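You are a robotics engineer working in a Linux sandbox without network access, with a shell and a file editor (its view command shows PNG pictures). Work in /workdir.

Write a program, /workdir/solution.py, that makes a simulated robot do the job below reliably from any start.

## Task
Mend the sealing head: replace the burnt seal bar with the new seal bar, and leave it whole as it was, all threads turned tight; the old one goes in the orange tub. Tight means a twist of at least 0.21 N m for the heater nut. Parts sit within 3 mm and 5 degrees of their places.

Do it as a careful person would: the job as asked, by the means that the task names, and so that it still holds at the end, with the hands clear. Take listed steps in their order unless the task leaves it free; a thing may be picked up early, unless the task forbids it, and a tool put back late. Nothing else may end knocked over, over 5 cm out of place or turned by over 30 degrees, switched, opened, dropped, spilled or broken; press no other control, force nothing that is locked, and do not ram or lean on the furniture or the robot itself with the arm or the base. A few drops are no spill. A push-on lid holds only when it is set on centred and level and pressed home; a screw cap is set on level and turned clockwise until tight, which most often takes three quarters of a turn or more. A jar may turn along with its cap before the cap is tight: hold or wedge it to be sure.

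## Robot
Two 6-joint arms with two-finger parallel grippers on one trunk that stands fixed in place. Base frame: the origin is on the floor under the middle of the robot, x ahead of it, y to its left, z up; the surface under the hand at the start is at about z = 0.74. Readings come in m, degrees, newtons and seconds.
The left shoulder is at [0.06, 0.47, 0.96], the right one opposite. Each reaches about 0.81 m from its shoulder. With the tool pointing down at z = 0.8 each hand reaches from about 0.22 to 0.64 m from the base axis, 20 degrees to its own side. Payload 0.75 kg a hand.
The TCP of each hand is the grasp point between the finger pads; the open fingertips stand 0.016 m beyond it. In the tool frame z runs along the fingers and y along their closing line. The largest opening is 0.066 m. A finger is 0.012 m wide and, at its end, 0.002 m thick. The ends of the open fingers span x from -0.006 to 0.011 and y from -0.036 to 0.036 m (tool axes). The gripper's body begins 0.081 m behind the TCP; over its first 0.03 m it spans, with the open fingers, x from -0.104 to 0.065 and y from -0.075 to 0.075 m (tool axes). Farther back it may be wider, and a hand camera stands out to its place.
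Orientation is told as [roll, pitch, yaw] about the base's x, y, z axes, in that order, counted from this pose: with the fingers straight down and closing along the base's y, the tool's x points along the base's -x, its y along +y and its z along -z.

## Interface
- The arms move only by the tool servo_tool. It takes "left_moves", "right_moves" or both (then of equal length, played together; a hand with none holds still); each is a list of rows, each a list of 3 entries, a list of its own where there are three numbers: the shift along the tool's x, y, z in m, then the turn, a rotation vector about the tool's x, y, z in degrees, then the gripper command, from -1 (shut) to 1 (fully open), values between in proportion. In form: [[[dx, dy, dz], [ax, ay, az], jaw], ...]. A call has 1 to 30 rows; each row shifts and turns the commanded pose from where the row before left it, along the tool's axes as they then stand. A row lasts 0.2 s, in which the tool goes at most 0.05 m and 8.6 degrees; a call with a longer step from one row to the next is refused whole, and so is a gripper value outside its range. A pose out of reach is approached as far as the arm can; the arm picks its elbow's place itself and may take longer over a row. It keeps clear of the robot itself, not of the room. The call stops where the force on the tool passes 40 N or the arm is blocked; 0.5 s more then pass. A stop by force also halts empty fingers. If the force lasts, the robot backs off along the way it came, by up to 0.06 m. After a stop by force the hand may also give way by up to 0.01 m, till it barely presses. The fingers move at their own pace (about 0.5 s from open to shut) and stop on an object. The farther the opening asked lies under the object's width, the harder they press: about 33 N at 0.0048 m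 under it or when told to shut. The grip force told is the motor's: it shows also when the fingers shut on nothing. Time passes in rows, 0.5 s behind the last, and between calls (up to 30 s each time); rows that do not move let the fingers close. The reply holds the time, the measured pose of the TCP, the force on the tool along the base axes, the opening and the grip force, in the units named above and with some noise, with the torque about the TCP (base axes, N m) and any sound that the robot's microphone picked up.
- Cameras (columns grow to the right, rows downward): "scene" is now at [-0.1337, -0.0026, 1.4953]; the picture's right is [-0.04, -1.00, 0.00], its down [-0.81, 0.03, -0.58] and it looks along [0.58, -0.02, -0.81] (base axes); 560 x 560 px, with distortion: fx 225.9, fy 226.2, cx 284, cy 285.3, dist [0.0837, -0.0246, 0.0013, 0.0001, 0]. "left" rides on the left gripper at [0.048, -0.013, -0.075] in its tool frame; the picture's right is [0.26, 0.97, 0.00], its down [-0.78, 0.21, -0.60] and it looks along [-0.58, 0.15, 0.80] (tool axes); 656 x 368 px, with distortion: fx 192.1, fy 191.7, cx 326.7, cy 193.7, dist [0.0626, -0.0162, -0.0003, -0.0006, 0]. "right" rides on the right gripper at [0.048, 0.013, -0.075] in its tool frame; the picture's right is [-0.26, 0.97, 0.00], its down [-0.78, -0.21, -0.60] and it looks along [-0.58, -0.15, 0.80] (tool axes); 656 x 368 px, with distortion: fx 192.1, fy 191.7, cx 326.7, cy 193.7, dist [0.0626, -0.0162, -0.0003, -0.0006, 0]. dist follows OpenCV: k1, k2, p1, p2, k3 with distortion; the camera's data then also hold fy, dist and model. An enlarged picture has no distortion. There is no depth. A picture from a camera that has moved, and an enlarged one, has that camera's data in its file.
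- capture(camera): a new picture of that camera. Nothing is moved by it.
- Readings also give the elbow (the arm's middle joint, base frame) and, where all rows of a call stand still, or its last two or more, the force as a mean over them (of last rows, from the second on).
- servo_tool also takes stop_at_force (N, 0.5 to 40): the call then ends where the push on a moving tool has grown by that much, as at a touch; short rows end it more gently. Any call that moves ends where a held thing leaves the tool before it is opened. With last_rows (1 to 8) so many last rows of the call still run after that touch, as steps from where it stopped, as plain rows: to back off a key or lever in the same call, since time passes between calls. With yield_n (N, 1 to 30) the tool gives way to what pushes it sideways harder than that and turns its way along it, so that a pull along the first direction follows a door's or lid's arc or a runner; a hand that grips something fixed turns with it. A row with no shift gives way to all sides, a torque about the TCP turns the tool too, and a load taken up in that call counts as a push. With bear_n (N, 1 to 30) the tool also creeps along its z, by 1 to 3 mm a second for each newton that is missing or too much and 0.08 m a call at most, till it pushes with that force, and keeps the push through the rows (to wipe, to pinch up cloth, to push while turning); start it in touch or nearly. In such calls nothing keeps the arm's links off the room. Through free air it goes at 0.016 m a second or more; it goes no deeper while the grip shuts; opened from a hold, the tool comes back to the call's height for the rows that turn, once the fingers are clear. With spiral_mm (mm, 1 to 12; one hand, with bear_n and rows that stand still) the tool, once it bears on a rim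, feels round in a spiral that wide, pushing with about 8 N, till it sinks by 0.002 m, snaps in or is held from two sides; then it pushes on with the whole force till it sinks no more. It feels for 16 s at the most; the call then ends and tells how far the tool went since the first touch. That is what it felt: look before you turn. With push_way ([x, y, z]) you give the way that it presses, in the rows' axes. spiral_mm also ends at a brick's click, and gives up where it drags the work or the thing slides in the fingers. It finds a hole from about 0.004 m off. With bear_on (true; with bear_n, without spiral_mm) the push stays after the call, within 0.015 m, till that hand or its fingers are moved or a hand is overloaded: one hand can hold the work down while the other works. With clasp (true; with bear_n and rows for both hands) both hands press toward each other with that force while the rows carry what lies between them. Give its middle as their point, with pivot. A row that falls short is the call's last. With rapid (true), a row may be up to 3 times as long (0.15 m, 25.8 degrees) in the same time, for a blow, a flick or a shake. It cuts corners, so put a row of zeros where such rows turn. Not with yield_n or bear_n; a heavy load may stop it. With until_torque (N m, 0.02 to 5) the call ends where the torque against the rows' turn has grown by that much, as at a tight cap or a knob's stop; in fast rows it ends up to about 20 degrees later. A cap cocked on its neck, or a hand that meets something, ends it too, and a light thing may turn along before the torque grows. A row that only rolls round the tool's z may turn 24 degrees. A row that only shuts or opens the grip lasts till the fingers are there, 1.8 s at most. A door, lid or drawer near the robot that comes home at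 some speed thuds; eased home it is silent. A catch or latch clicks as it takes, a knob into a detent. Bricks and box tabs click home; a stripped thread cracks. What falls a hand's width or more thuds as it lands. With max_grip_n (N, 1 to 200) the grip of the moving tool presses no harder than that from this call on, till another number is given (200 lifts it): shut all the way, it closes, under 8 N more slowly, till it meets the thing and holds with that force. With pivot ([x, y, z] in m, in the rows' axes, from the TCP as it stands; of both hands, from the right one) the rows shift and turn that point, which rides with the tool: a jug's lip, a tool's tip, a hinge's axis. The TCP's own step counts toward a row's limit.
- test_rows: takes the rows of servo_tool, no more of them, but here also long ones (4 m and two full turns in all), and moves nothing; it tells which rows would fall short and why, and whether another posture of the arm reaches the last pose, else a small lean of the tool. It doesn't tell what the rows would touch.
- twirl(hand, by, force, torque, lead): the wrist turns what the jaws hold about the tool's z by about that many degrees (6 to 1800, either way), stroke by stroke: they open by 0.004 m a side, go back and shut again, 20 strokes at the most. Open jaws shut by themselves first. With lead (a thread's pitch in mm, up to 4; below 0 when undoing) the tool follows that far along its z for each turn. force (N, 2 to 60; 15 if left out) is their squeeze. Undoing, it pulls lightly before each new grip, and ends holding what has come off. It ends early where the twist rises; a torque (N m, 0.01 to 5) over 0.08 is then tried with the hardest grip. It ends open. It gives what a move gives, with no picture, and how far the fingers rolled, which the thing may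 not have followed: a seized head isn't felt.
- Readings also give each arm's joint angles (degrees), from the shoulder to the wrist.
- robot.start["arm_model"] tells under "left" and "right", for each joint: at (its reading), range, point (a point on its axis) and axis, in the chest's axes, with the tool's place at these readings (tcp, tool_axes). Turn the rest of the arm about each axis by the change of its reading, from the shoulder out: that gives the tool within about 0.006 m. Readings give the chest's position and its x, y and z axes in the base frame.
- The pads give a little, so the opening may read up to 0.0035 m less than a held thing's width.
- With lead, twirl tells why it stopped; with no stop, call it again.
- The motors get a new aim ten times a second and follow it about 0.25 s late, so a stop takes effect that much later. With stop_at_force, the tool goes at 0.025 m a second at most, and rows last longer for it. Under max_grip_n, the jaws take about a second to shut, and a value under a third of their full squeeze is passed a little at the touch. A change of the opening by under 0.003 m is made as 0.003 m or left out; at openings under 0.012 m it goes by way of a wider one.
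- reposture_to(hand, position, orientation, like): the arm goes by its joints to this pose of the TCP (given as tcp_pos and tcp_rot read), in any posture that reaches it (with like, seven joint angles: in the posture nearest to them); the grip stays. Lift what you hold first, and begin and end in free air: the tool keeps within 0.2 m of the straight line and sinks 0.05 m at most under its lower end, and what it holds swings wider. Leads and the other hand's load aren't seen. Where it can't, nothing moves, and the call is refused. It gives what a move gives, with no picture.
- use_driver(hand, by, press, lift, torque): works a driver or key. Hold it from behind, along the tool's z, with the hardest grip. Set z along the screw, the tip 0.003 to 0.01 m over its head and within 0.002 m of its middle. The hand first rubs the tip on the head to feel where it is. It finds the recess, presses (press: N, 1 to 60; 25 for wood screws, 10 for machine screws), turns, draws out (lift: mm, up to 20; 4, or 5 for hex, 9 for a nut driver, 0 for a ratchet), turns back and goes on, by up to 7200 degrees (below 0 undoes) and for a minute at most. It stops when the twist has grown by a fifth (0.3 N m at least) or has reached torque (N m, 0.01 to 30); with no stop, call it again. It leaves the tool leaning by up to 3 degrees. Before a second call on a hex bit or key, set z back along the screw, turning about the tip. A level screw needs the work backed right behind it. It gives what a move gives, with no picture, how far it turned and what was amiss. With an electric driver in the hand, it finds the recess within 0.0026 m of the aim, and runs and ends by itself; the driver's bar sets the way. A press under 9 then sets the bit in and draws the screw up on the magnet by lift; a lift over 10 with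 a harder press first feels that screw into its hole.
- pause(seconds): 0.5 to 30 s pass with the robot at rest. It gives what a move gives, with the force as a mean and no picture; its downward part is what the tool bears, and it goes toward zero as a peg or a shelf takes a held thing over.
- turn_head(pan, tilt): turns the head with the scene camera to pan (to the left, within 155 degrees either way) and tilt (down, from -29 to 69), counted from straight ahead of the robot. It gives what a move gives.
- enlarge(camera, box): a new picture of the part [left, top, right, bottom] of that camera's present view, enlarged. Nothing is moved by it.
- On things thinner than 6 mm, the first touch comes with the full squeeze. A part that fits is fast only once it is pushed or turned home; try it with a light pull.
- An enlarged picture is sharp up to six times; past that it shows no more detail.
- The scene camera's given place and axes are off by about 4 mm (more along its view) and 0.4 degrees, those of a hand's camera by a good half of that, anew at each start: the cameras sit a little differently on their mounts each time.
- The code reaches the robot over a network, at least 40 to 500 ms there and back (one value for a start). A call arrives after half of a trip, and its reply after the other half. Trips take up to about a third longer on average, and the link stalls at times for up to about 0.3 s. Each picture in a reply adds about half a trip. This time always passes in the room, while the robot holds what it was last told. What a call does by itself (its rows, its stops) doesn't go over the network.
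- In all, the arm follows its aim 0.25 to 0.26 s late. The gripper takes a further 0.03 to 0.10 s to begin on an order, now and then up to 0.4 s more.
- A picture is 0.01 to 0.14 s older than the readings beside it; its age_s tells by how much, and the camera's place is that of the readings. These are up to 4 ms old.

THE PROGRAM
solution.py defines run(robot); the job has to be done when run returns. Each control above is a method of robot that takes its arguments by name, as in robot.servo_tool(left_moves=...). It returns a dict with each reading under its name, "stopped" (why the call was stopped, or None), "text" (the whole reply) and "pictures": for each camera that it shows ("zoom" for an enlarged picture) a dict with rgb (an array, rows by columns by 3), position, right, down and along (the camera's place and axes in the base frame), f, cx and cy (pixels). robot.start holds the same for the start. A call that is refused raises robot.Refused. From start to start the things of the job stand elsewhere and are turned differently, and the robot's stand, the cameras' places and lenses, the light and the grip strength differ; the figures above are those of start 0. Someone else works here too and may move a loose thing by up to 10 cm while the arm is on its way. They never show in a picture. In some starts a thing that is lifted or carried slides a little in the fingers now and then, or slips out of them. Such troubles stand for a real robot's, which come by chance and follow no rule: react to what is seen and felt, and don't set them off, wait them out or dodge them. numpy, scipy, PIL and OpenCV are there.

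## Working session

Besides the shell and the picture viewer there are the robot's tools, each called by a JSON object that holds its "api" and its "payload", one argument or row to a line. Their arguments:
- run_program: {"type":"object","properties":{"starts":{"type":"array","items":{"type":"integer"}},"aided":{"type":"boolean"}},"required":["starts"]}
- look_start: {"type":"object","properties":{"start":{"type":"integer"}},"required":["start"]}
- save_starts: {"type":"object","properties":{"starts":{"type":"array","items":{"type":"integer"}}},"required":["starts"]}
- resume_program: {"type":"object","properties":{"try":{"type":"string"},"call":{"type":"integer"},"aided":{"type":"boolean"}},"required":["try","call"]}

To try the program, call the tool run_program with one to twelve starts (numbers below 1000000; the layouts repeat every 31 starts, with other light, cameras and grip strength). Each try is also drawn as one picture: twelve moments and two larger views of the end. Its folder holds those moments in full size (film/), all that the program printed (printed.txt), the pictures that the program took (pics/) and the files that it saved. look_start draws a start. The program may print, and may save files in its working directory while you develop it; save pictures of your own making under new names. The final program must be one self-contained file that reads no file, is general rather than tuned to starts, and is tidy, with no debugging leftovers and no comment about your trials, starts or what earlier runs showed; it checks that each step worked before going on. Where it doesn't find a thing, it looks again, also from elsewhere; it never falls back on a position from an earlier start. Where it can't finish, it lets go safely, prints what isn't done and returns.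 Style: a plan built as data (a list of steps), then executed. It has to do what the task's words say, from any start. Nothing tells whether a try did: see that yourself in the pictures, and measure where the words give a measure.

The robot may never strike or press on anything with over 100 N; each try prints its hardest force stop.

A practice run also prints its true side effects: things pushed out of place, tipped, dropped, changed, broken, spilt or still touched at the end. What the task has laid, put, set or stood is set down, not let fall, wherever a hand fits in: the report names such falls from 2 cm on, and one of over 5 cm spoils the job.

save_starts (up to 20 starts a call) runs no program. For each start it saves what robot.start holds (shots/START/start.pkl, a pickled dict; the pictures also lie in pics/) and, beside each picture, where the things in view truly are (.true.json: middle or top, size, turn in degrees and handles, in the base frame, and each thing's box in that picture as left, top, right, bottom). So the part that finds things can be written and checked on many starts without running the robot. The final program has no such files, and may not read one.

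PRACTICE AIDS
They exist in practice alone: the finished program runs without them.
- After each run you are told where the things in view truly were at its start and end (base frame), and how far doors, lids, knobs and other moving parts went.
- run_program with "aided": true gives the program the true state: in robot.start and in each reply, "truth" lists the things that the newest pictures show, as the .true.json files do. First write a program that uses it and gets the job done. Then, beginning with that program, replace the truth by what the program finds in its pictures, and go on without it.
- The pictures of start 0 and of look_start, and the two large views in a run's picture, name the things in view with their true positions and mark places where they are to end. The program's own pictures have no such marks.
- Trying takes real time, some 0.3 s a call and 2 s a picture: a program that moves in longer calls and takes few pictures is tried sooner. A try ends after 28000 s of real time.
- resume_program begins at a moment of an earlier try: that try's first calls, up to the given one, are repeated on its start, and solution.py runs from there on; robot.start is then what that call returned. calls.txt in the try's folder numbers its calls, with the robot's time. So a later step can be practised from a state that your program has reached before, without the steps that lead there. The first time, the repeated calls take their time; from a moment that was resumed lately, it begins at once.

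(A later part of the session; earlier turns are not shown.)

```bash
cd /workdir; cat src/c_sight.py src/d_shapes.py
```

```text
# ---------------------------------------------------------------- outlines in pictures

SMALL_TWISTS = np.array([0, -4, 4]) * DEG


class View:
    """A picture with its camera."""

    def __init__(self, picture):
        self.rgb = np.asarray(picture["rgb"])
        self.size = np.array(self.rgb.shape[1::-1])
        axes = np.array([picture["right"], picture["down"], picture["along"]]).T
        self.pose = pose(picture["position"], turn(rotvec(axes)))
        self.f = np.array([picture["f"], picture.get("fy") or picture["f"]])
        self.centre = np.array([picture["cx"], picture["cy"]])
        self.dist = picture.get("dist")
        self.channels = {}

    def shrink(self, factor):
        size = np.round(self.size * factor).astype(int)
        self.rgb = cv2.resize(self.rgb, tuple(map(int, size)), interpolation=cv2.INTER_AREA)
        self.f, self.centre = self.f * size / self.size, (self.centre + 0.5) * size / self.size - 0.5
        self.size = size

    def pixels(self, points):
        """Where points given in the camera's frame show."""
        n = points[..., :2] / np.maximum(points[..., 2:], 1e-3)
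        if self.dist is not None:
            r = np.minimum((n * n).sum(-1, keepdims=True), 4.5)
            n = n * (1 + r * (self.dist[0] + r * self.dist[1]))
        return n * self.f + self.centre

    def channel(self, name):
        """A measure of colour that drops where a thing of that colour ends; "any" has three that change."""
        if name not in self.channels:
            r, g, b = cv2.split(cv2.GaussianBlur(self.rgb.astype(np.float32) / 255, (0, 0), 0.8))
            total = r + g + b + 0.2
            self.channels[name] = np.dstack({
                "red": lambda: [3 * (r - g) / total],
                "not red": lambda: [3 * (g - r) / total],
                "yellow": lambda: [4 * (np.minimum(r, g) - b) / total],
                "warm": lambda: [2 * (r - b) / total],
                "not green": lambda: [6 * ((r + b) / 2 - g) / total],
                "dark": lambda: [-0.7 * np.log(total)],
                "any": lambda: [0.7 * np.log(total), 2 * (r - g) / total, 2 * (b - g) / total],
            }[name]())
        return self.channels[name]


def sample(image, uv):
    uv = uv.astype(np.float32)
    return np.atleast_3d(cv2.remap(image, uv[..., 0], uv[..., 1], cv2.INTER_LINEAR, borderMode=cv2.BORDER_REPLICATE))


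def size_of(change):
    return change[..., 0] if change.shape[-1] == 1 else norm(change)


class Solid:
    """A convex piece of a thing. Its outline is sought in a colour channel, if it names one."""

    def __init__(self, points, channel=None, weight=1.0, opaque=True, keep=None):
        self.points, self.channel, self.weight, self.keep = np.asarray(points, float), channel, weight, keep
        self.planes = np.unique(ConvexHull(self.points).equations.round(7), axis=0) if opaque else None

    def hides(self, eye, points):
        normals, distances = self.planes[:, :3], self.planes[:, 3] - 0.0007
        slope = (points - eye) @ normals.T
        with np.errstate(divide="ignore", invalid="ignore"):
            t = -(normals @ eye + distances) / slope
        enter, leave = np.where(slope < 0, t, -np.inf).max(1), np.where(slope > 0, t, np.inf).min(1)
        return (enter < leave) & (enter < 1 - 0.003 / norm(points - eye)) & (leave > 0)


def placed(solids, T, seen=False):
    """The solids at another pose; unless `seen`, they only hide things."""
    return [Solid(apply(T, s.points), s.channel if seen else None, s.weight, s.planes is not None)
            for s in solids if seen or s.planes is not None]


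def corners_of(solids):
    return np.vstack([solid.points for solid in solids])


def outline(view, M, solids, spacing):
    """For each solid: the visible points of its outline, their pixels, outward normals and worths.

    Points on long sides are worth less, so that corners and screws get their say.
    """
    eye, found = inv(M)[:3, 3], []
    for solid in solids:
        X = apply(M, solid.points)
        if solid.channel is None or X[:, 2].min() < 0.005:
            continue
        flat = X[:, :2] / X[:, 2:] * view.f
        a = cv2.convexHull(flat.astype(np.float32), returnPoints=False).ravel()
        b = np.roll(a, -1)
        lengths = norm(flat[b] - flat[a])
        run = np.r_[0, np.cumsum(lengths)]
        count = int(np.clip(run[-1] / spacing, 8, 400))
        along = (np.arange(count) + 0.5) / count * run[-1]
        k = np.searchsorted(run, along) - 1
        share = ((along - run[k]) / lengths[k])[:, None]
        points = solid.points[a[k]] * (1 - share) + solid.points[b[k]] * share
        normals = (flat[b[k]] - flat[a[k]])[:, ::-1] * [1, -1] / lengths[k, None]
        uv = view.pixels(apply(M, points))
        visible = ((uv > 4) & (uv < view.size - 5)).all(1)
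        if solid.keep:
            visible &= solid.keep(points)
        for other in solids:
            if other is not solid and other.planes is not None and visible.any():
                visible[visible] = ~other.hides(eye, points[visible])
        if visible.any():
            side = np.round(np.arctan2(*normals[visible].T) / (45 * DEG)).astype(int) % 8
            worth = solid.weight * np.minimum(1, np.sqrt(25 / spacing / np.bincount(side)[side]))
            found.append((solid, points[visible], uv[visible], normals[visible], worth))
    return found


def edges(image, uv, normals, reach):
    """The offset and the strength of the best drop along each normal."""
    step, half = (0.5, 3) if reach < 8 else (1.0, 2)
    s = np.arange(-reach - 3, reach + 3.01, step)
    line, tangents = uv[:, None] + s[:, None] * normals[:, None], normals[:, None, ::-1] * [-1, 1]
    profile = sum(sample(image, line + side * tangents) for side in (-1.5, 0, 1.5)) / 3
    drop, s = size_of(profile[:, :-2 * half] - profile[:, 2 * half:]), s[half:-half]
    i = np.clip((drop * np.exp(-0.5 * (s / reach) ** 2)).argmax(1), 1, len(s) - 2)
    a, b, c = (drop[np.arange(len(drop)), i + k] for k in (-1, 0, 1))
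    peak = np.clip(0.5 * (a - c) / np.minimum(a - 2 * b + c, -1e-6), -1, 1)
    return s[i] + peak * step, np.where((b >= a) & (b >= c), b, 0)


def fit(view, T, solids, slack, reaches=(12, 6, 3, 3), start=None):
    """The pose near T at which the solids' outlines lie on edges, and the share that does.

    `slack` is how far the pose may be off, along and about the thing's own axes.
    """
    M, prior = inv(view.pose) @ T, np.diag(1 / np.square(slack))
    x = np.zeros(6) if start is None else np.r_[(inv(T) @ start)[:3, 3], rotvec(inv(T) @ start)]
    for reach in reaches:
        found = outline(view, M @ pose(x[:3], turn(x[3:])), solids, 5.0)
        if not found:
            return T, 0.0
        points, uv, normals, worth = (np.concatenate([f[k] for f in found]) for k in (1, 2, 3, 4))
        offset, strength = np.hstack([edges(view.channel(s.channel), u, n, reach) for s, _, u, n, _ in found])
        trust, targets = worth * np.clip((strength - 0.06) / 0.12, 0, 1), uv + offset[:, None] * normals

        def misses(x):
            return ((view.pixels(apply(M @ pose(x[:3], turn(x[3:])), points)) - targets) * normals).sum(1)

        for k in range(4):
            miss = misses(x)
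            J = np.array([misses(x + 1e-6 * e) - miss for e in np.eye(6)]).T / 1e-6
            scale = max(0.7, reach / (2 + 1.5 * k))
            w = trust / (1 + (miss / scale) ** 2) ** 2 / (3 * scale) ** 2
            x = x - np.linalg.solve(J.T @ (J * w[:, None]) + prior, J.T @ (w * miss) + prior @ x)
    return T @ pose(x[:3], turn(x[3:])), float(trust[np.abs(misses(x)) < 1.5].sum() / max(worth.sum(), 15))


def guesses(view, T, solids, spread, twists, count=4):
    """The best poses among those with the thing shifted across the view and turned on its foot."""
    reach = spread * view.f[0]
    step = max(1.5, reach / 22)
    shifts = np.stack(np.meshgrid(*[np.arange(-reach, reach + 0.01, step)] * 2), -1)
    slopes, peaks = {}, []
    for twist in twists:
        M = inv(view.pose) @ T @ level(0, 0, 0, twist)
        score = np.zeros(shifts.shape[:2], np.float32)
        for solid, points, uv, normals, worth in outline(view, M, solids, 8.0):
            if solid.channel not in slopes:
                soft = cv2.GaussianBlur(view.channel(solid.channel), (0, 0), step)
                slopes[solid.channel] = [cv2.Sobel(soft, -1, 1 - k, k, scale=-step / 3.2) for k in (0, 1)]
            places = uv[:, None] + shifts.reshape(-1, 2) * M[2, 3] / apply(M, points)[:, None, 2:]
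            drop = sum(sample(slopes[solid.channel][k], places) * normals[:, k, None, None] for k in (0, 1))
            score += (worth @ (np.clip(size_of(drop), -0.1, 0.3) - 0.1)).reshape(score.shape)
        tops = np.argwhere(score >= cv2.dilate(score, np.ones((5, 5))))
        peaks += [(score[i, j], shifts[i, j], M) for i, j in tops]
    peaks.sort(key=lambda peak: -peak[0])
    return [view.pose @ pose(np.r_[shift / view.f * M[2, 3], 0]) @ M for _, shift, M in peaks[:count]]


def best(results):
    return max(results, key=lambda result: result[1])


def search(view, T, solids, slack, spread, twists=(0,), count=4):
    """The best fit within `spread`, as an angle seen from the camera, of the pose T."""
    return best(fit(view, T, solids, slack, start=S) for S in [T] + guesses(view, T, solids, spread, twists, count))


# ---------------------------------------------------------------- shapes
# Each thing's frame lies in the middle of its underside, with x along it and z up.

def box(half_x, ys, zs, chamfer=0.0):
    lo, hi = np.array([-half_x, ys[0], zs[0]]), np.array([half_x, ys[1], zs[1] + 1e-5])
    signs = np.array([[a, b, c] for a in (-1, 1) for b in (-1, 1) for c in (-1, 1)])
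    return np.vstack([(lo + hi) / 2 + signs * ((hi - lo) / 2 - chamfer * (1 - axis))
                      for axis in np.eye(3)[:3 if chamfer else 1]])


def ring(x, y, radius, zs, n=16):
    a = np.arange(n) * 2 * np.pi / n
    return np.vstack([np.c_[x + radius * np.cos(a), y + radius * np.sin(a), np.full(n, z)] for z in zs])


def mark(points, channel, weight=1.0):
    return Solid(points, channel, weight, opaque=False)


def fingers(width):
    """The fingers in the tool's frame, as things that hide others."""
    rows = [(0.016, -0.0021, 0.0077, 0.0, 0.002), (-0.02, -0.0155, 0.0143, 0.0036, 0.019),
            (-0.06, -0.03, 0.025, 0.0036, 0.035)]
    points = np.array([[x, y + width / 2, z] for z, *xy in rows for x in xy[:2] for y in xy[2:]])
    return [Solid(points * [1, side, 1]) for side in (-1, 1)]


def fingertips(width):
    return [Solid(s.points[:8], "dark", opaque=False, keep=lambda p: p[:, 2] > -0.016) for s in fingers(width)]


def screws(xs, y, z, radius, channel):
    return [mark(ring(x, y, radius, [z], 12), channel) for x in xs]


def bar(channel):
    return [Solid(box(0.0293, (-0.0118, 0.0118), (0.0008, 0.0194), 0.0004), channel),
            mark(box(0.029, (-0.0115, 0.0115), (0.0196, 0.0196)), "any"),
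            *screws((-0.018, 0.018), 0, 0.0199, 0.0024, "any")]


STUD_X, STUD_TOP = 0.0541, 0.076
CARRIER = [
    mark(box(0.086, (-0.0485, 0.0485), (0.0197, 0.0197)), "not green", 0.15),
    mark(box(0.04, (-0.0411, -0.0315), (0.0221, 0.0221)), "yellow"),
    Solid(box(0.021, (0.034, 0.046), (0.022, 0.031))),
    *screws((-0.014, 0, 0.014), 0.0398, 0.0311, 0.0023, "yellow"),
    *[Solid(ring(x, 0, 0.0038, [0.022, 0.0755], 8)) for x in (-STUD_X, STUD_X)],
    *[mark(ring(x, 0, 0.003, [STUD_TOP]), "any", 2.0) for x in (-STUD_X, STUD_X)],
]
POCKET = [Solid(box(half_x, ys, (0.022, 0.0288), 0.001) + [side * x, 0, 0], "red", 0.6)
          for side in (-1, 1) for x, half_x, ys in [(0.02315, 0.00785, (0.0131, 0.0172)),
                                                    (0.02315, 0.00785, (-0.0172, -0.0131)),
                                                    (0.03375, 0.00275, (-0.0172, 0.0172))]]
BLOCK = [
    Solid(box(0.07, (-0.0147, 0.0147), (-0.0007, 0.0184)), "red"),
    Solid(box(0.0305, (-0.0114, 0.0114), (0.018, 0.0265), 0.002), "not red", 0.5),
    *screws((-0.02, 0.02), 0, 0.0269, 0.0026, "yellow"),
    *screws((-STUD_X, STUD_X), 0, 0.0184, 0.0048, "not red"),
]
NUT = [Solid(ring(0, 0, 0.0149, [0.001, 0.018], 24), "any", 0.5), mark(ring(0, 0, 0.0149, [0.018], 24), "any"),
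       mark(ring(0, 0, 0.0042, [0.018]), "any", 2.0)]
TUB = [mark(np.vstack([ring(x, y, 0.01, [0.001, 0.035]) for x in (-0.065, 0.065) for y in (-0.045, 0.045)]), "warm")]


def gold(light, red, blue):
    return (blue < -0.08) & (red > -0.06) & (red < -0.7 * blue)


def orange(light, red, blue):
    return (red > 0.1) & (blue < -0.4 * red) & (red > -0.6 * blue) & (light > 0.1)


def scarlet(light, red, blue):
    return (red > 0.35) & (blue > -0.4 * red)


def brown(light, red, blue):
    return (light < 0.1) & (red > 0.03) & (blue < 0)


def steel(light, red, blue):
    return (light > 0.2) & (np.hypot(red, blue) < 0.15)


def painted(light, red, blue):
    return scarlet(light, red, blue) | gold(light, red, blue) & (blue < -0.3)


@dataclass(eq=False)
class Thing:
    """Something on the table, and what is known of it."""
    name: str
    solids: list
    colour: object                # tells its colour in the map
    length: float                 # half its length
    patch: float                  # half the width of its coloured patch
    repeats: int                  # how often its shape repeats in a full turn
    rating: float = 0.5           # the least rating at which it counts as found
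    alone: bool = True            # small, so that free ground shows around it
    width: float = 0.0            # between the fingers
    grip: float = 0.0             # height of the grasp point over its underside
    seat: tuple = (0, 0, 0)       # its place in the head
    entry: float = 0.0            # the height over its seat at which it first meets the head
    thread: float = 0.0           # the last part of that height, which it is screwed down
    rise: float = 0.0             # how far it now stands over its seat
    to_go: float = 0.0            # the angle by which it is yet to be run down
    fitted: bool = False          # in the head, as against lying at `pose`
    pose: np.ndarray = None       # as if it lay level
    lean: np.ndarray = None       # from there to how it truly lies, if a hand camera has seen that

    def twists(self, most=180):
        """The turns of up to so many degrees at which it looks different."""
        return np.array([a for a in range(-most, most + 1, 10) if -180 < a * self.repeats <= 180]) * DEG

    def lies_at(self, T):
        return (self.pose is not None and norm(T[:2, 3] - self.pose[:2, 3]) < 0.025
                and abs(wrap((yaw_of(T) - yaw_of(self.pose)) * self.repeats)) < 12 * DEG * self.repeats)


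def make_things():
    nut = dict(solids=NUT, colour=steel, length=0.0145, patch=0.008, repeats=36, rating=0.9,
               width=0.0284, grip=0.02, entry=0.016, thread=0.007, fitted=True)
    seal = dict(length=0.03, patch=0.008, repeats=2, width=0.0234, grip=0.024, seat=(0, 0, 0.022), entry=0.007)
    return {thing.name: thing for thing in (
        Thing("head", CARRIER, painted, 0.085, 0.012, 1, alone=False),
        Thing("tub", TUB, orange, 0.075, 0.03, 2, alone=False),
        Thing("heater block", BLOCK, scarlet, 0.07, 0.008, 2, width=0.0294, grip=0.021, seat=(0, 0, 0.042),
              entry=0.034, fitted=True),
        Thing("burnt bar", bar("dark"), brown, fitted=True, **seal),
        Thing("new bar", bar("yellow"), gold, **seal),
        Thing("left nut", seat=(-STUD_X, 0, 0.06), **nut),
        Thing("right nut", seat=(STUD_X, 0, 0.06), **nut))}
```

```bash
cd /workdir; cat src/e_survey.py src/f_job.py
```

```text
# ---------------------------------------------------------------- the table from above

def disc(cells):
    return cv2.getStructuringElement(cv2.MORPH_ELLIPSE, (cells, cells))


class Survey:
    """A map of the table, made of three enlarged pictures of the scene camera."""
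    CELL, FAR, LEFT = 0.002, 0.74, 0.56
    STRIPS = np.array([-0.36, 0.0, 0.36])

    def __init__(self, views):
        self.views = views
        y, x = np.meshgrid(np.arange(self.LEFT, -self.LEFT, -self.CELL), np.arange(self.FAR, 0.16, -self.CELL))
        self.points = np.dstack([x, y, np.full_like(x, TABLE)])
        colour = np.choose(np.abs(y[..., None] - self.STRIPS).argmin(-1)[..., None], [
            sample(view.channel("any"), view.pixels(apply(inv(view.pose), self.points))) for view in views])
        self.colour = colour = cv2.GaussianBlur(colour, (0, 0), 1.0)
        tint = -colour[..., 1:].mean(-1)
        usual = np.median(tint[tint > 0.06])
        green = (tint > 0.3 * usual) & (colour[..., 1] < -0.1 * usual)
        self.green = cv2.morphologyEx(green.astype(np.uint8), cv2.MORPH_OPEN, disc(5))
        self.top = cv2.fillConvexPoly(np.zeros_like(self.green), cv2.convexHull(cv2.findNonZero(self.green)), 1)
        slope = norm(np.dstack(np.gradient(colour * [0.5, 1, 1], axis=(0, 1))))
        even = cv2.morphologyEx(((slope < 0.012) & (self.green < self.top)).astype(np.uint8), cv2.MORPH_OPEN, disc(5))
        _, labels, stats, _ = cv2.connectedComponentsWithStats(even)
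        board = even & (stats[labels, cv2.CC_STAT_AREA] > 0.03 / self.CELL ** 2)
        self.ground = self.green | board
        self.room = self.distances(self.ground)

    def distances(self, mask):
        return cv2.distanceTransform(np.pad(mask, 1), cv2.DIST_L2, 5)[1:-1, 1:-1] * self.CELL

    def cells(self, points):
        return ([self.LEFT, self.FAR] - np.asarray(points)[..., 1::-1]) / self.CELL

    def read(self, layer, points):
        return sample(layer, self.cells(points))[..., 0]

    def view_of(self, T):
        return self.views[np.abs(T[1, 3] - self.STRIPS).argmin()]

    def along_rays(self, points, z):
        """The points at height z that the scene camera sees in the same place."""
        eye = self.views[0].pose[:3, 3]
        return eye + (points - eye) * (z - eye[2]) / (points[..., 2:] - eye[2])

    def blurred(self, mask, width):
        return cv2.GaussianBlur(mask.astype(np.float32), (0, 0), width / self.CELL)

    def cover(self, points):
        """The cells that a thing with these corners hides, with a margin."""
        hull = cv2.convexHull(self.cells(self.along_rays(points, TABLE)).astype(np.int32))
        return cv2.dilate(cv2.fillConvexPoly(np.zeros_like(self.top), hull, 1), disc(13)) > 0

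    def patches(self, thing, skipped):
        """For each cell: how much of the thing's colour lies about it."""
        share = self.blurred(thing.colour(*cv2.split(self.colour)) & (self.ground < self.top) & ~skipped, thing.patch)
        return share * (self.blurred(self.ground, 0.03) > 0.3) if thing.alone else share

    def refine(self, T, solids):
        """The best pose on the table close to T, and the share of the outline that shows there."""
        T, score = search(self.view_of(T), T, solids, [0.01, 0.01, 0.001, 0.01, 0.01, 0.3], 0.015, SMALL_TWISTS, 2)
        return level(*T[:2, 3], TABLE, yaw_of(T)), score

    def find(self, thing, solids, skipped):
        """The poses at which a thing may lie, the likeliest first: its outline is tried on patches of its colour."""
        patches, found = self.patches(thing, skipped), []
        places = self.along_rays(self.points, TABLE + corners_of(solids)[:, 2].max() / 2)
        for _ in range(6):
            peak = np.unravel_index(patches.argmax(), patches.shape)
            if patches[peak] < 0.12:
                break
            T = level(*places[peak][:2], TABLE)
            rough = [level(*self.along_rays(guess[:3, 3], TABLE), yaw_of(guess))
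                     for guess in guesses(self.view_of(T), T, solids, 0.015 + 0.6 * thing.length, thing.twists())]
            T, score = best(self.refine(T, solids) for T in rough)
            if thing.repeats == 1:
                T, score = best([(T, score), self.refine(T @ level(0, 0, 0, np.pi), solids)])
            found.append((T, score + patches[peak] / 2))
            patches[norm(places - places[peak]) < 0.02 + thing.length] = 0
        return sorted(found, key=lambda result: -result[1])

    def clearance(self, corners):
        """How far each cell is from all that stands on the green, but for the thing with these corners."""
        return self.distances(self.green | (self.distances(self.top) < 0.01) | self.cover(corners))


# ---------------------------------------------------------------- looking

WORKPLACE = np.array([0.36, 0.0])
WIDE, NARROW = 0.17, 0.05


def grip_on(T, height, yaw=0.0):
    return T @ level(0, 0, height, yaw) @ pose(R=DOWN)


class Job:
    """The robot and what it knows of the table."""

    def __init__(self, robot):
        self.robot, self.reading = robot, robot.start
        self.arms = {side: Arm(self, side) for side in ("left", "right")}
        self.lens = View(robot.start["pictures"]["scene"])
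        self.things = make_things()
        self.head, self.tub = self.things["head"], self.things["tub"]
        self.chart, self.charted, self.clutter, self.home = None, False, False, None

    def call(self, name, **arguments):
        reply = getattr(self.robot, name)(**arguments)
        if "left_tcp_pos" in reply:
            self.reading = reply
        return reply

    def enlarge(self, camera, lens, points, margin):
        uv = lens.pixels(apply(inv(lens.pose), points))
        lo = np.clip(uv.min(0) - margin, 0, lens.size - 30)
        hi = np.clip(uv.max(0) + margin, lo + 30, lens.size)
        reply = self.call("enlarge", camera=camera, box=[int(k) for k in (*lo, *hi)])
        return View(reply["pictures"]["zoom"])

    def solids(self, thing):
        """A thing's shape; for the head, with the parts that are in it now."""
        if thing is not self.head:
            return thing.solids
        parts = [solid for part in self.things.values() if part.fitted
                 for solid in placed(part.solids, raised(pose(part.seat), part.rise), seen="bar" not in part.name)]
        return CARRIER + parts + ([] if self.things["heater block"].fitted else POCKET)

    def corners(self, thing):
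        return apply(thing.pose, corners_of(self.solids(thing)))

    def seat(self, part):
        return self.head.pose @ pose(part.seat)

    def holder(self, part):
        return next((arm for arm in self.arms.values() if arm.load is part), None)

    def nearest_arm(self, *poses):
        return min(self.arms.values(), key=lambda arm: max(map(arm.distance, poses)))

    def stand_back(self, arm):
        """Take the hand to its own side, out of the scene camera's view and the other arm's way."""
        rest = grip_on(level(0.28, 0.44 * np.sign(arm.chain.shoulder[1]), TABLE), 0.21)
        T = arm.pose()
        if norm(T[:2, 3] - rest[:2, 3]) > 0.04 or T[2, 3] < rest[2, 3] - 0.04:
            if T[2, 3] < TABLE + 0.12:
                arm.move(backed(T, TABLE + 0.13 - T[2, 3]), 0.015)
            arm.move(rest, 0.045)

    def make_way_for(self, arm):
        for other in self.arms.values():
            if other is not arm:
                self.stand_back(other)

    def survey(self):
        """Map the table, unless nothing has been moved since the last map."""
        if self.charted:
            return
        for arm in self.arms.values():
            self.stand_back(arm)
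        self.chart = Survey([self.enlarge("scene", self.lens, box(0.29, (y - 0.2, y + 0.2), (TABLE, TABLE + 0.05))
                                          + [0.46, 0, 0], 4) for y in Survey.STRIPS])
        self.locate(self.head)
        self.locate(self.tub)
        self.charted = True

    def covered(self, things):
        return np.any([self.chart.cover(self.corners(thing)) for thing in things] + [self.chart.top < 0], 0)

    def locate(self, thing):
        """Find a thing in the map. What a hand has measured stays, unless the thing has moved."""
        others = [other for other in self.things.values() if other is not thing and other.pose is not None]
        found = self.chart.find(thing, self.solids(thing), self.covered(others) | self.clutter & thing.alone)
        T, rating = best([(thing.pose, thing.rating)] + [(thing.pose, rating + 0.15) if thing.lies_at(T) else (T, rating)
                                                         for T, rating in found])
        if T is None:
            raise Trouble(f"the {thing.name} is not to be seen")
        if T is not thing.pose:
            thing.pose, thing.lean = T, None

    def picture(self, arm, T, solids, spread):
        """A hand camera's view of the solids at T, and these solids with what the hand hides of them."""
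        view = arm.view(apply(T, corners_of([s for s in solids if s.channel])), 8 + 190 * spread)
        hand = fingers(arm.width()) + (placed(arm.load.solids, arm.held) if arm.load else [])
        return view, solids + placed(hand, inv(T) @ arm.pose())

    def look(self, arm, T, solids, slack, spread, twists=(0,)):
        """Measure a thing with a hand camera: its pose and the share of its outline that shows there."""
        view, solids = self.picture(arm, T, solids, spread)
        return search(view, T, solids, slack, spread, twists)

    def look_at(self, arm, thing, spread):
        """Measure a thing that lies loose, perhaps tilted on the edge of the board."""
        wide, start = spread > NARROW, thing.pose if thing.lean is None else thing.pose @ thing.lean
        slack = [0.02, 0.02, 0.01, 6 * DEG, 6 * DEG, 15 * DEG] if wide else [0.005] * 3 + [6 * DEG] * 3
        view, solids = self.picture(arm, start, thing.solids, spread)
        T, score = search(view, start, solids, slack, spread, thing.twists(10 * wide))
        if score < 0.55 and wide:
            for tip in np.array([(0, 0, 0), (22, 0, 0), (-22, 0, 0), (0, 12, 0), (0, -12, 0)]) * DEG:
                start = thing.pose @ pose(R=turn(tip))
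                T, score = best([(T, score), search(view, start, solids, slack, spread, thing.twists(40))])
        if score < 0.35:
            raise Trouble(f"the {thing.name} is not where it was")
        thing.pose = level(*apply(T, [0, 0, 0.01]) - [0, 0, 0.01], yaw_of(T))
        thing.lean = inv(thing.pose) @ T

    def look_at_head(self, arm, spread):
        """Measure the head. As it stands level on the table, it also shows the errors of the arm's readings."""
        old, tight = self.head.pose, arm.sighted
        view, solids = self.picture(arm, old, self.solids(self.head), spread)
        T, score = search(view, old, solids, [0.02, 0.02, 0.006, 2 * DEG, 2 * DEG, 10 * DEG], spread, SMALL_TWISTS)
        if score < 0.5 or not tight:
            other, better = search(view, old, solids, [0.03, 0.03, 0.015, 6 * DEG, 6 * DEG, 15 * DEG], WIDE,
                                   2 * SMALL_TWISTS)
            if better > score + 0.1 * tight - 0.05:
                T, score, tight = other, better, False
        if score < 0.35:
            raise Trouble("the head is not where it was")
        seen, q, before = inv(arm.pose()) @ T, arm.joints(), arm.offsets
        give = np.array([0.05, 0.05, 0.5] if tight else [0.008, 0.008, 0.03])

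        def head(x):
            return level(*(old[:2, 3] + x[6:8]), TABLE, yaw_of(old) + x[8])

        def misses(x):
            return np.r_[gap(arm.chain.fk(q + x[:6]) @ seen, head(x)) / ([3e-4] * 3 + [0.004] * 3),
                         (x[:6] - before) / ((0.5 if tight else 2.5) * DEG), x[:6] / (3 * DEG), x[6:] / give]

        x = least_squares(misses, np.r_[before, 0, 0, 0]).x
        arm.offsets, arm.sighted, self.head.pose = x[:6], True, head(x)

    def look_at_seat(self, arm, part):
        """Measure how a part sits in the head: its pose against its seat."""
        self.look_at_head(arm, WIDE)
        seat, spread = raised(self.seat(part), part.rise), 0.08
        slack = [0.002, 0.002, 0.006, DEG, DEG, DEG] if part.thread else [0.003, 0.003, 0.002] + [3 * DEG] * 3
        T, score = self.look(arm, seat, part.solids, slack, spread)
        if score < 0.35:
            raise Trouble(f"the {part.name} does not show in its place")
        return inv(self.seat(part)) @ T

    def look_at_load(self, arm):
        """Measure how the held part sits between the fingers."""
        tool, solids = arm.pose(), placed(arm.load.solids, arm.held, seen=True)
        view = arm.view(apply(tool, corners_of(solids)), 22)
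        solids += fingers(arm.width())
        slack = [0.006, 0.002, 0.006, 0.4 * DEG, (4 if arm.load.thread else 8) * DEG, 0.4 * DEG]
        T, score = search(view, tool, solids, slack, 0.08)
        for pitch in np.array([10, -10, 20, -20]) * DEG:
            if score < 0.55:
                T, score = best([(T, score), search(view, tool @ pose(R=turn([0, pitch, 0])), solids, slack, 0.08)])
        if score < 0.35:
            raise Trouble(f"the {arm.load.name} does not show in the hand")
        arm.held = inv(tool) @ T @ arm.held
```

```bash
cd /workdir; cat src/g_moves.py src/h_plan.py
```

```text
# ---------------------------------------------------------------- handling

LONGEST = 0.583          # the arm's span, shoulder to wrist, at which it still works well
LOW, CARRYING = 0.045, 0.095     # a part's underside at these heights clears the tub, and the head
CLEARANCE = 0.0096       # of the open fingers around a part, both sides together
STROKE, PITCH = 330 * DEG, 0.00125
RUN_DOWN = 1950 * DEG    # from the top of its thread, a nut surely turns this far before it bears
SNUG, FIRM, TIGHT = 0.15, 0.25, 0.34     # N m, as read with the wrist's own friction


def grasp_for(arm, poses, height, yaws=(0, np.pi), longest=LONGEST):
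    """The tool's pose on a thing that is to be held at all these poses: upright, or leaning to reach."""
    def cost(option):
        yaw, pitch, roll = option
        G = grip_on(np.eye(4), height, yaw) @ pose(R=turn([roll, pitch, 0]))
        short = max(arm.chain.span(T @ G) for T in poses) - longest
        return 40 * max(0, short) + abs(pitch) + 3 * abs(roll) + 0.3 * abs(np.sin(yaw)), G

    def handiness(option):
        return option[0] + 0.05 * sum(arm.chain.posture(T @ option[1])[5] ** 2 for T in poses)

    leans = [(pitch * DEG, roll * DEG) for pitch in range(-36, 37, 3) for roll in (0, -8, 8)]
    return min((min((cost((yaw, *lean)) for lean in leans), key=lambda option: option[0]) for yaw in yaws),
               key=handiness)[1]


def close_in(arm, target, look, distances=(0.085, 0.03)):
    """Go to the pose that `target` gives, looking from each of two distances on the way."""
    for distance, spread in zip(distances, (WIDE, NARROW)):
        arm.move(backed(target(), distance))
        look(spread)
    arm.move(target(), 0.01)
    arm.settle(target(), 0.001)


def close_in_on_seat(job, arm, part, G):
    job.make_way_for(arm)
    arm.opening = part.width + CLEARANCE
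    close_in(arm, lambda: raised(job.seat(part), part.rise) @ G, lambda spread: job.look_at_head(arm, spread),
             (0.15 - part.seat[2] - part.grip, max(0.03, 0.1 - part.seat[2] - part.grip)))


def check_width(arm, width, name, margin=0.003):
    if abs(arm.width() - width) > margin:
        raise Trouble(f"the {name} is not between the fingers")


def take_hold(arm, part, G, T):
    """Shut the fingers on the part that lies at T, with the grasp G."""
    width = 2 * part.length if abs(G[0, 1]) > 0.7 and not part.thread else part.width
    slip = (inv(arm.pose()) @ T @ G)[:3, 3] * [1, 0, 1]
    across = G[:3, :3].T @ np.round(G[:3, 1])
    arm.grip(0)
    check_width(arm, width, part.name, 0.003 if part.fitted else 0.012)
    arm.held = pose(slip, turn(np.cross(across, [0, 1, 0]))) @ inv(G)


def rise_to(arm, height):
    """Raise the held part straight up to this height over the table."""
    for _ in range(2):
        rest = TABLE + height - arm.carried()[2, 3]
        if rest > 0.006:
            arm.move(raised(arm.pose(), rest), 0.005)


def lift(job, arm, part):
    """Raise the gripped part till it is free, and see how it sits in the hand."""
    height = CARRYING if part.fitted else LOW
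    arm.load, arm.gauge, part.fitted, part.pose = part, arm.width(), False, None
    rise_to(arm, height)
    check_width(arm, arm.gauge, part.name, 0.012)
    arm.gauge = arm.width()
    job.look_at_load(arm)


def pick_from_table(job, arm, part):
    yaws = np.arange(0, 360, 15 if part.thread else 90 if part.length < 0.032 else 180) * DEG
    G = grasp_for(arm, [part.pose], part.grip, yaws)
    job.make_way_for(arm)
    arm.opening = 0.066 if abs(G[0, 1]) > 0.7 and not part.thread else part.width + 0.02
    close_in(arm, lambda: part.pose @ G, lambda spread: job.look_at(arm, part, spread))
    take_hold(arm, part, G, part.pose)
    lift(job, arm, part)


def pick_from_head(job, arm, part):
    """Take a part out of the head, if a light pull shows it to be free."""
    G = grasp_for(arm, [job.seat(part)], part.grip)
    close_in_on_seat(job, arm, part, G)
    take_hold(arm, part, G, raised(job.seat(part), part.rise))
    start = arm.pose()
    arm.move(raised(start, 0.016), 0.004, free=False)
    if arm.pose()[2, 3] < start[2, 3] + 0.006:
        part.rise /= 2
        raise Trouble(f"the {part.name} is stuck in the head")
    part.rise = 0.0
    lift(job, arm, part)


def handiest(arm, T):
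    """Among the turns of T that look alike for the held part, the one that twists the wrist least."""
    poses = [T @ level(0, 0, 0, yaw) for yaw in np.arange(arm.load.repeats) * 2 * np.pi / arm.load.repeats]
    return min(poses, key=lambda T: abs(arm.chain.posture(T @ inv(arm.held))[5]) + 20 * max(
        0, arm.chain.span(T @ inv(arm.held)) - LONGEST))


def free_spot(job, arm, part):
    """A pose on open ground, well within the arm's reach and near the workplace."""
    chart, options = job.chart, []
    points = chart.points[::3, ::3]
    reach, distance = norm(points[..., :2] - arm.chain.shoulder[:2]), norm(points[..., :2] - WORKPLACE)
    excess = np.maximum(0, [reach - 0.46, 0.3 - reach, points[..., 0] - 0.47, 0.2 - distance]).sum(0)
    for yaw in np.arange(0, 180, 30) * DEG:
        end = part.length * np.array([np.cos(yaw), np.sin(yaw), 0])
        room = np.min([chart.read(chart.room, points + k * end) for k in (-1, 0, 1)], 0)
        cost = distance + 4 * excess + 12 * np.maximum(0, 0.05 - room)
        x, y, _ = points[np.unravel_index(cost.argmin(), cost.shape)]
        on_board = not chart.green[tuple(chart.cells([x, y]).round().astype(int)[::-1])]
        T = handiest(arm, level(x, y, TABLE + 0.008 * on_board, yaw))
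        options.append((cost.min() + 0.01 * abs(arm.chain.posture(T @ inv(arm.held))[5]), T))
    return min(options, key=lambda option: option[0])[1]


def check_load(arm):
    check_width(arm, arm.gauge, arm.load.name)


def carry_over(job, arm, T):
    """Bring the held part over T, high enough to pass the head if that is in the way."""
    way = np.linspace(arm.carried()[:2, 3], T[:2, 3], 20)
    rise_to(arm, CARRYING if norm(way - job.head.pose[:2, 3]).min() < 0.17 else LOW)
    arm.move(at_height(T, max(arm.carried()[2, 3], T[2, 3] + 0.03)) @ inv(arm.held), 0.025)
    check_load(arm)


def release(arm):
    arm.relax()
    arm.grip(min(0.066, arm.width() + CLEARANCE))
    arm.load = None


def set_down(job, arm, T):
    """Stand the held part at T, and see that it stays there."""
    part, job.charted = arm.load, False
    carry_over(job, arm, T)
    with suppress(Trouble):
        job.look_at_load(arm)
    arm.move(raised(T, -0.004) @ inv(arm.held), 0.012, free=False)
    check_load(arm)
    T = arm.carried()
    release(arm)
    part.pose, part.lean = level(*T[:3, 3], yaw_of(T)), None
    arm.move(backed(arm.pose(), 0.035), 0.01)
    job.look_at(arm, part, WIDE)


def sits_square(arm):
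    """Whether the held part is fit to be put into the head."""
    return (tilt_of(arm.held) < 6 * DEG and abs(arm.held[0, 3]) < 0.005
            and abs(arm.held[2, 3] - arm.load.grip) < 0.0065 and abs(arm.gauge - arm.load.width) < 0.003)


def way_in(job, arm):
    """The turn of the held part in its seat.

    A nut tips easily about the fingers' closing line. That line is laid along the arm, the way
    that the hand is pushed when it meets something.
    """
    part, seat = arm.load, job.seat(arm.load)
    if not part.thread:
        return inv(seat) @ handiest(arm, seat)

    def cost(twist):
        tool = seat @ twist @ inv(arm.held)
        return abs(np.cos(arm.chain.posture(tool)[5])) - tool[:2, 0] @ (seat - job.head.pose)[:2, 3]

    return min((level(0, 0, 0, yaw) for yaw in np.arange(0, 360, 10) * DEG), key=cost)


def insert(job, arm):
    """Lower the held part into its place in the head, and let it go once it is seen to be there."""
    part, twist = arm.load, way_in(job, arm)

    def tool(height, aside=(0, 0)):
        return job.seat(part) @ twist @ pose((*aside, height)) @ inv(arm.held)

    def height():
        return arm.carried()[2, 3] - job.seat(part)[2, 3]

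    def look():
        check_load(arm)
        job.look_at_load(arm)
        job.look_at_head(arm, NARROW)

    carry_over(job, arm, job.seat(part) @ twist)
    job.look_at_head(arm, WIDE)
    for aside in 0.001 * np.array([(0, 0), (0, 0), (1, 0), (-1, 0), (0, 1), (0, -1)]):
        arm.move(tool(part.entry + 0.008), 0.01)
        look()
        if not sits_square(arm):
            break
        arm.settle(tool(part.entry + 0.005, aside), 0.0005)
        arm.move(tool(part.entry - 0.007, aside), 0.003, free=False)
        if height() < part.entry - 0.0035:
            arm.move(tool(part.thread - 0.003), 0.004, free=False)
        arm.relax()
        look()
        if height() < part.thread + 0.0035:
            release(arm)
            part.fitted, part.rise, job.charted = True, part.thread, False
            return arm.move(backed(arm.pose(), 0.03), 0.008)
        arm.move(raised(arm.pose(), part.entry + 0.006 - height()), 0.004)
    raise Trouble(f"the {part.name} does not go in")


def centre_on(job, arm, nut):
    """Bring the open fingers round a nut on its stud, so that it lies on the wrist's axis."""
    sits = job.look_at_seat(arm, nut)
    nut.rise = np.clip((nut.rise + sits[2, 3]) / 2, 0, nut.thread)
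    x, y, _ = apply(job.seat(nut), sits[:3, 3])
    target = grip_on(level(x, y, job.seat(nut)[2, 3]), turning_height(nut), yaw_of(arm.pose()) + np.pi)
    arm.settle(target, 0.0008, 0.0015, 3)
    arm.relax()


def turning_height(nut):
    """The grasp point's height over the seat, at which the fingertips clear the block's top plate."""
    return 0.0245 + 0.6 * nut.rise


def wind_back(job, arm, nut, to):
    arm.relax()
    arm.roll(to, nut.width + CLEARANCE, until_torque=0.3)
    centre_on(job, arm, nut)


def reach_for(job, nut):
    """Bring the nearer hand round a nut on its stud; return that arm."""
    arm = job.nearest_arm(job.seat(nut))
    close_in_on_seat(job, arm, nut, grasp_for(arm, [job.seat(nut)], turning_height(nut) - nut.rise))
    job.charted = False
    return arm


def spin(job, arm, nut, angle):
    """Turn a nut by strokes of the wrist, anticlockwise for an angle over 0."""
    strokes = int(abs(angle) / STROKE) + 1
    half, lead = angle / strokes / 2, PITCH * angle / strokes / (2 * np.pi)
    for _ in range(strokes):
        wind_back(job, arm, nut, -half)
        arm.roll(half, 0, 0.002 - lead)
        check_width(arm, nut.width, nut.name)
        nut.rise, nut.to_go = np.clip(nut.rise + lead, 0, nut.thread), nut.to_go + 2 * half


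def twist(job, arm, nut, torque):
    """Turn a nut clockwise till it resists with this torque, or stays firm under slipping fingers.

    Return the angle that this took.
    """
    felt, angle = [0, 0, 0], 0
    for _ in range(3):
        wind_back(job, arm, nut, STROKE / 2)
        arm.grip(0)
        check_width(arm, nut.width, nut.name)
        end = angle + STROKE - 20 * DEG
        while angle < end:
            step = (20 if max(felt[-2:]) < 0.11 else 6) * DEG
            arm.play([((0, 0, 0), (0, 0, step))])
            felt.append(arm.get("wrist_torque")[2])
            angle += step
            if np.mean(felt[-3:]) > torque or np.count_nonzero(np.array(felt) > FIRM) > 12:
                return angle
    raise Trouble(f"the {nut.name} does not get tight")


def let_go_of(job, arm, nut):
    """Open the fingers, see how high the nut stands on its stud, and draw the hand back."""
    release(arm)
    nut.rise = np.clip(job.look_at_seat(arm, nut)[2, 3], 0, nut.thread)
    arm.move(backed(arm.pose(), 0.025), 0.008)


def drag_head(job, goal):
    """Slide the head over the table by its heater block, bearing part of its weight."""
    block = job.things["heater block"]
    arm = job.nearest_arm(job.head.pose, goal)
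    G = grasp_for(arm, [job.seat(block), goal @ pose(block.seat)], block.grip + 0.002, longest=0.57)
    close_in_on_seat(job, arm, block, G)
    job.home, job.charted = job.head.pose if job.home is None else job.home, False
    arm.grip(0)
    check_width(arm, block.width, block.name)
    held = inv(arm.pose()) @ job.head.pose
    arm.follow([raised(arm.command, 0.014), raised(arm.command, 0.028)])
    for _ in range(6):
        rest = goal[:2, 3] - job.head.pose[:2, 3]
        if norm(rest) < 0.006:
            break
        steps = np.linspace(0, 1, int(norm(rest) / 0.008) + 2)[1:]
        arm.follow([pose(np.r_[share * rest, 0]) @ arm.command for share in steps])
        T = arm.pose() @ held
        job.head.pose = level(*T[:2, 3], TABLE, yaw_of(T))
    release(arm)
    arm.move(backed(arm.pose(), 0.05), 0.01)
    job.look_at_head(arm, WIDE)


# ---------------------------------------------------------------- steps

def measure_cameras(job):
    """The fingertips in each hand camera's picture show how that camera sits on its mount."""
    for arm in job.arms.values():
        job.stand_back(arm)
        tips = fingertips(arm.width())
        view = arm.view(apply(arm.pose(), np.vstack([solid.points[:4] for solid in tips])), 45)
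        T, score = fit(view, arm.pose(), tips, [0.004] * 6, (30, 20, 12, 6, 3, 3))
        if score < 0.4:
            raise Trouble(f"the {arm.side} fingertips do not show")
        arm.mount_shift = inv(T) @ arm.pose() @ arm.mount_shift


def clear_workplace(job, bar):
    job.survey()
    job.locate(bar)
    if job.clutter is False:
        job.clutter = (job.chart.ground == 0) & ~job.covered([job.head, job.tub, bar])
    if norm(bar.pose[:2, 3] - WORKPLACE) < 0.16:
        lay_aside(job, fetch(job, bar))


def overreach(job, T):
    """By how much the head at T is too far for easy work.

    Each nut needs one arm upright over it, and the bar needs both; but the arm by the tub may lean.
    """
    nuts = [T @ pose((x, 0, 0)) for x in (-STUD_X, STUD_X)]
    ways = [job.nearest_arm(nut).distance(nut) for nut in nuts] + [job.arms["left"].distance(T)]
    leaning = job.arms["right"].distance(T)
    return max(0, max(ways) - 0.552) + 0.4 * max(0, leaning - 0.552)


def draw_near(job):
    job.survey()
    start, chart = job.head.pose, job.chart
    if overreach(job, start) < 0.015:
        return
    clearance, inland = chart.clearance(job.corners(job.head)), chart.distances(chart.top)
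    foot = apply(start, [[x, y, 0] for x in np.linspace(-0.085, 0.085, 9) for y in (-0.048, 0.048)])

    def cost(T):
        shift = T[:3, 3] - start[:3, 3]
        room = chart.read(clearance, foot + np.linspace(0.2, 1, 9)[:, None, None] * shift).min()
        edge = chart.read(inland, T[None, None, :3, 3]).min()
        return 0.08 * norm(shift) + overreach(job, T) + 3 * max(0, 0.015 - room) + 1.5 * max(0, 0.062 - edge)

    goal = min((level(*(WORKPLACE + [dx, dy]), TABLE, yaw_of(start)) for dx in np.arange(-0.06, 0.06, 0.005)
                for dy in np.arange(-0.05, 0.051, 0.005)), key=cost)
    drag_head(job, goal)
    if overreach(job, job.head.pose) > overreach(job, goal) + 0.02:
        raise Trouble("the head is not yet within reach")


def fetch(job, part, arm=None):
    """Get a part into a hand, from wherever it is now; return that arm."""
    holder = job.holder(part)
    if holder:
        job.look_at_load(holder)
        return holder
    job.survey()
    if part.fitted:
        arm = arm or job.nearest_arm(job.seat(part))
        pick_from_head(job, arm, part)
    else:
        job.locate(part)
        arm = arm or job.nearest_arm(part.pose)
        pick_from_table(job, arm, part)
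    return arm


def lay_aside(job, arm):
    set_down(job, arm, free_spot(job, arm, arm.load))


def undo(job, nut):
    if not nut.fitted or nut.rise > nut.thread - 0.002:
        return
    arm = reach_for(job, nut)
    spin(job, arm, nut, 2 * np.pi * ((nut.thread - nut.rise) / PITCH + 1.5))
    let_go_of(job, arm, nut)
    if nut.rise < nut.thread - 0.003:
        raise Trouble(f"the {nut.name} is still on its thread")
    nut.rise = nut.thread


def take_off(job, part):
    if part.thread:
        undo(job, part)
    if part.fitted or job.holder(part):
        roomy = job.nearest_arm(job.tub.pose)
        lay_aside(job, fetch(job, part, roomy if not part.thread and roomy.distance(job.head.pose) < 0.572 else None))
    else:
        job.survey()
        job.locate(part)


def scrap(job, part):
    job.survey()
    arm = fetch(job, part, job.nearest_arm(job.tub.pose) if part.fitted else None)
    carry_over(job, arm, handiest(arm, job.tub.pose))
    job.look_at(arm, job.tub, WIDE)
    set_down(job, arm, handiest(arm, at_height(job.tub.pose, TABLE + 0.003)))


def put_on(job, part):
    arm = fetch(job, part)
    for _ in range(2):
        if not sits_square(arm):
            lay_aside(job, arm)
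            arm = fetch(job, part)
    insert(job, arm)
    sits = job.look_at_seat(arm, part)
    if norm(sits[:3, 3] - [0, 0, part.thread]) > 0.003 or norm(rotvec(sits)) > 4 * DEG:
        raise Trouble(f"the {part.name} sits askew")
    part.to_go = RUN_DOWN


def run_down(job, nut):
    """Screw a nut down to just over the block, which would rock on the bar under a single nut."""
    arm = reach_for(job, nut)
    spin(job, arm, nut, -nut.to_go)
    let_go_of(job, arm, nut)
    if nut.rise > 0.004:
        nut.to_go = 2 * np.pi * (nut.rise - 0.002) / PITCH
        raise Trouble(f"the {nut.name} has not come down")


def level_block(job, nut):
    """Turn a nut till the block rocks up against the other one, and back till it lies flat again."""
    arm = reach_for(job, nut)
    twist(job, arm, nut, SNUG)
    spin(job, arm, nut, 110 * DEG)
    let_go_of(job, arm, nut)


def tighten(job, nut):
    """Turn a nut tight; tell whether it was tight already."""
    arm = reach_for(job, nut)
    angle = twist(job, arm, nut, TIGHT)
    let_go_of(job, arm, nut)
    return angle < 45 * DEG


def try_nuts(job, *nuts):
    if not any(tighten(job, nut) for nut in 2 * nuts):
        raise Trouble("the nuts do not stay tight")


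def push_back(job):
    job.survey()
    if job.home is not None:
        drag_head(job, job.home)
        job.survey()
        if norm(job.head.pose[:2, 3] - job.home[:2, 3]) > 0.025:
            raise Trouble("the head is not yet at its place")


PLAN = [
    ("measure the hand cameras", measure_cameras),
    ("clear the workplace", clear_workplace, "new bar"),
    ("draw the head between the arms", draw_near),
    ("undo the left nut", undo, "left nut"),
    ("take off the left nut", take_off, "left nut"),
    ("undo the right nut", undo, "right nut"),
    ("take off the right nut", take_off, "right nut"),
    ("lift off the heater block", take_off, "heater block"),
    ("put the burnt bar in the tub", scrap, "burnt bar"),
    ("lay in the new bar", put_on, "new bar"),
    ("set the heater block back", put_on, "heater block"),
    ("set the right nut on its stud", put_on, "right nut"),
    ("run the right nut down", run_down, "right nut"),
    ("set the left nut on its stud", put_on, "left nut"),
    ("run the left nut down", run_down, "left nut"),
    ("level the heater block", level_block, "left nut"),
    ("tighten the right nut", tighten, "right nut"),
    ("tighten the left nut", tighten, "left nut"),
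    ("try both nuts once more", try_nuts, "right nut", "left nut"),
    ("push the head back to its place", push_back),
]


# ---------------------------------------------------------------- running the plan

def recover(job):
    """After a trouble: note what has slipped out, set down or let go of all else, and get the hands clear."""
    job.charted = False
    for arm in job.arms.values():
        if arm.load and abs(arm.width() - arm.gauge) > 0.003:
            arm.load = None
        if arm.load:
            lay_aside(job, arm)
        elif arm.opening == 0:
            release(arm)
        job.stand_back(arm)


def attempt(job, action, *things):
    for count in range(7):
        try:
            if count:
                recover(job)
                job.survey()
            action(job, *things)
            return True
        except (Trouble, job.robot.Refused) as trouble:
            print(f"  trouble: {trouble}")
    return False


def run(robot):
    job = Job(robot)
    for number, (words, action, *names) in enumerate(PLAN):
        print(words)
        if not attempt(job, action, *[job.things[name] for name in names]):
            attempt(job, recover)
            print("Not done:", "; ".join(step[0] for step in PLAN[number:]))
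            return
    print("The sealing head is mended.")
```

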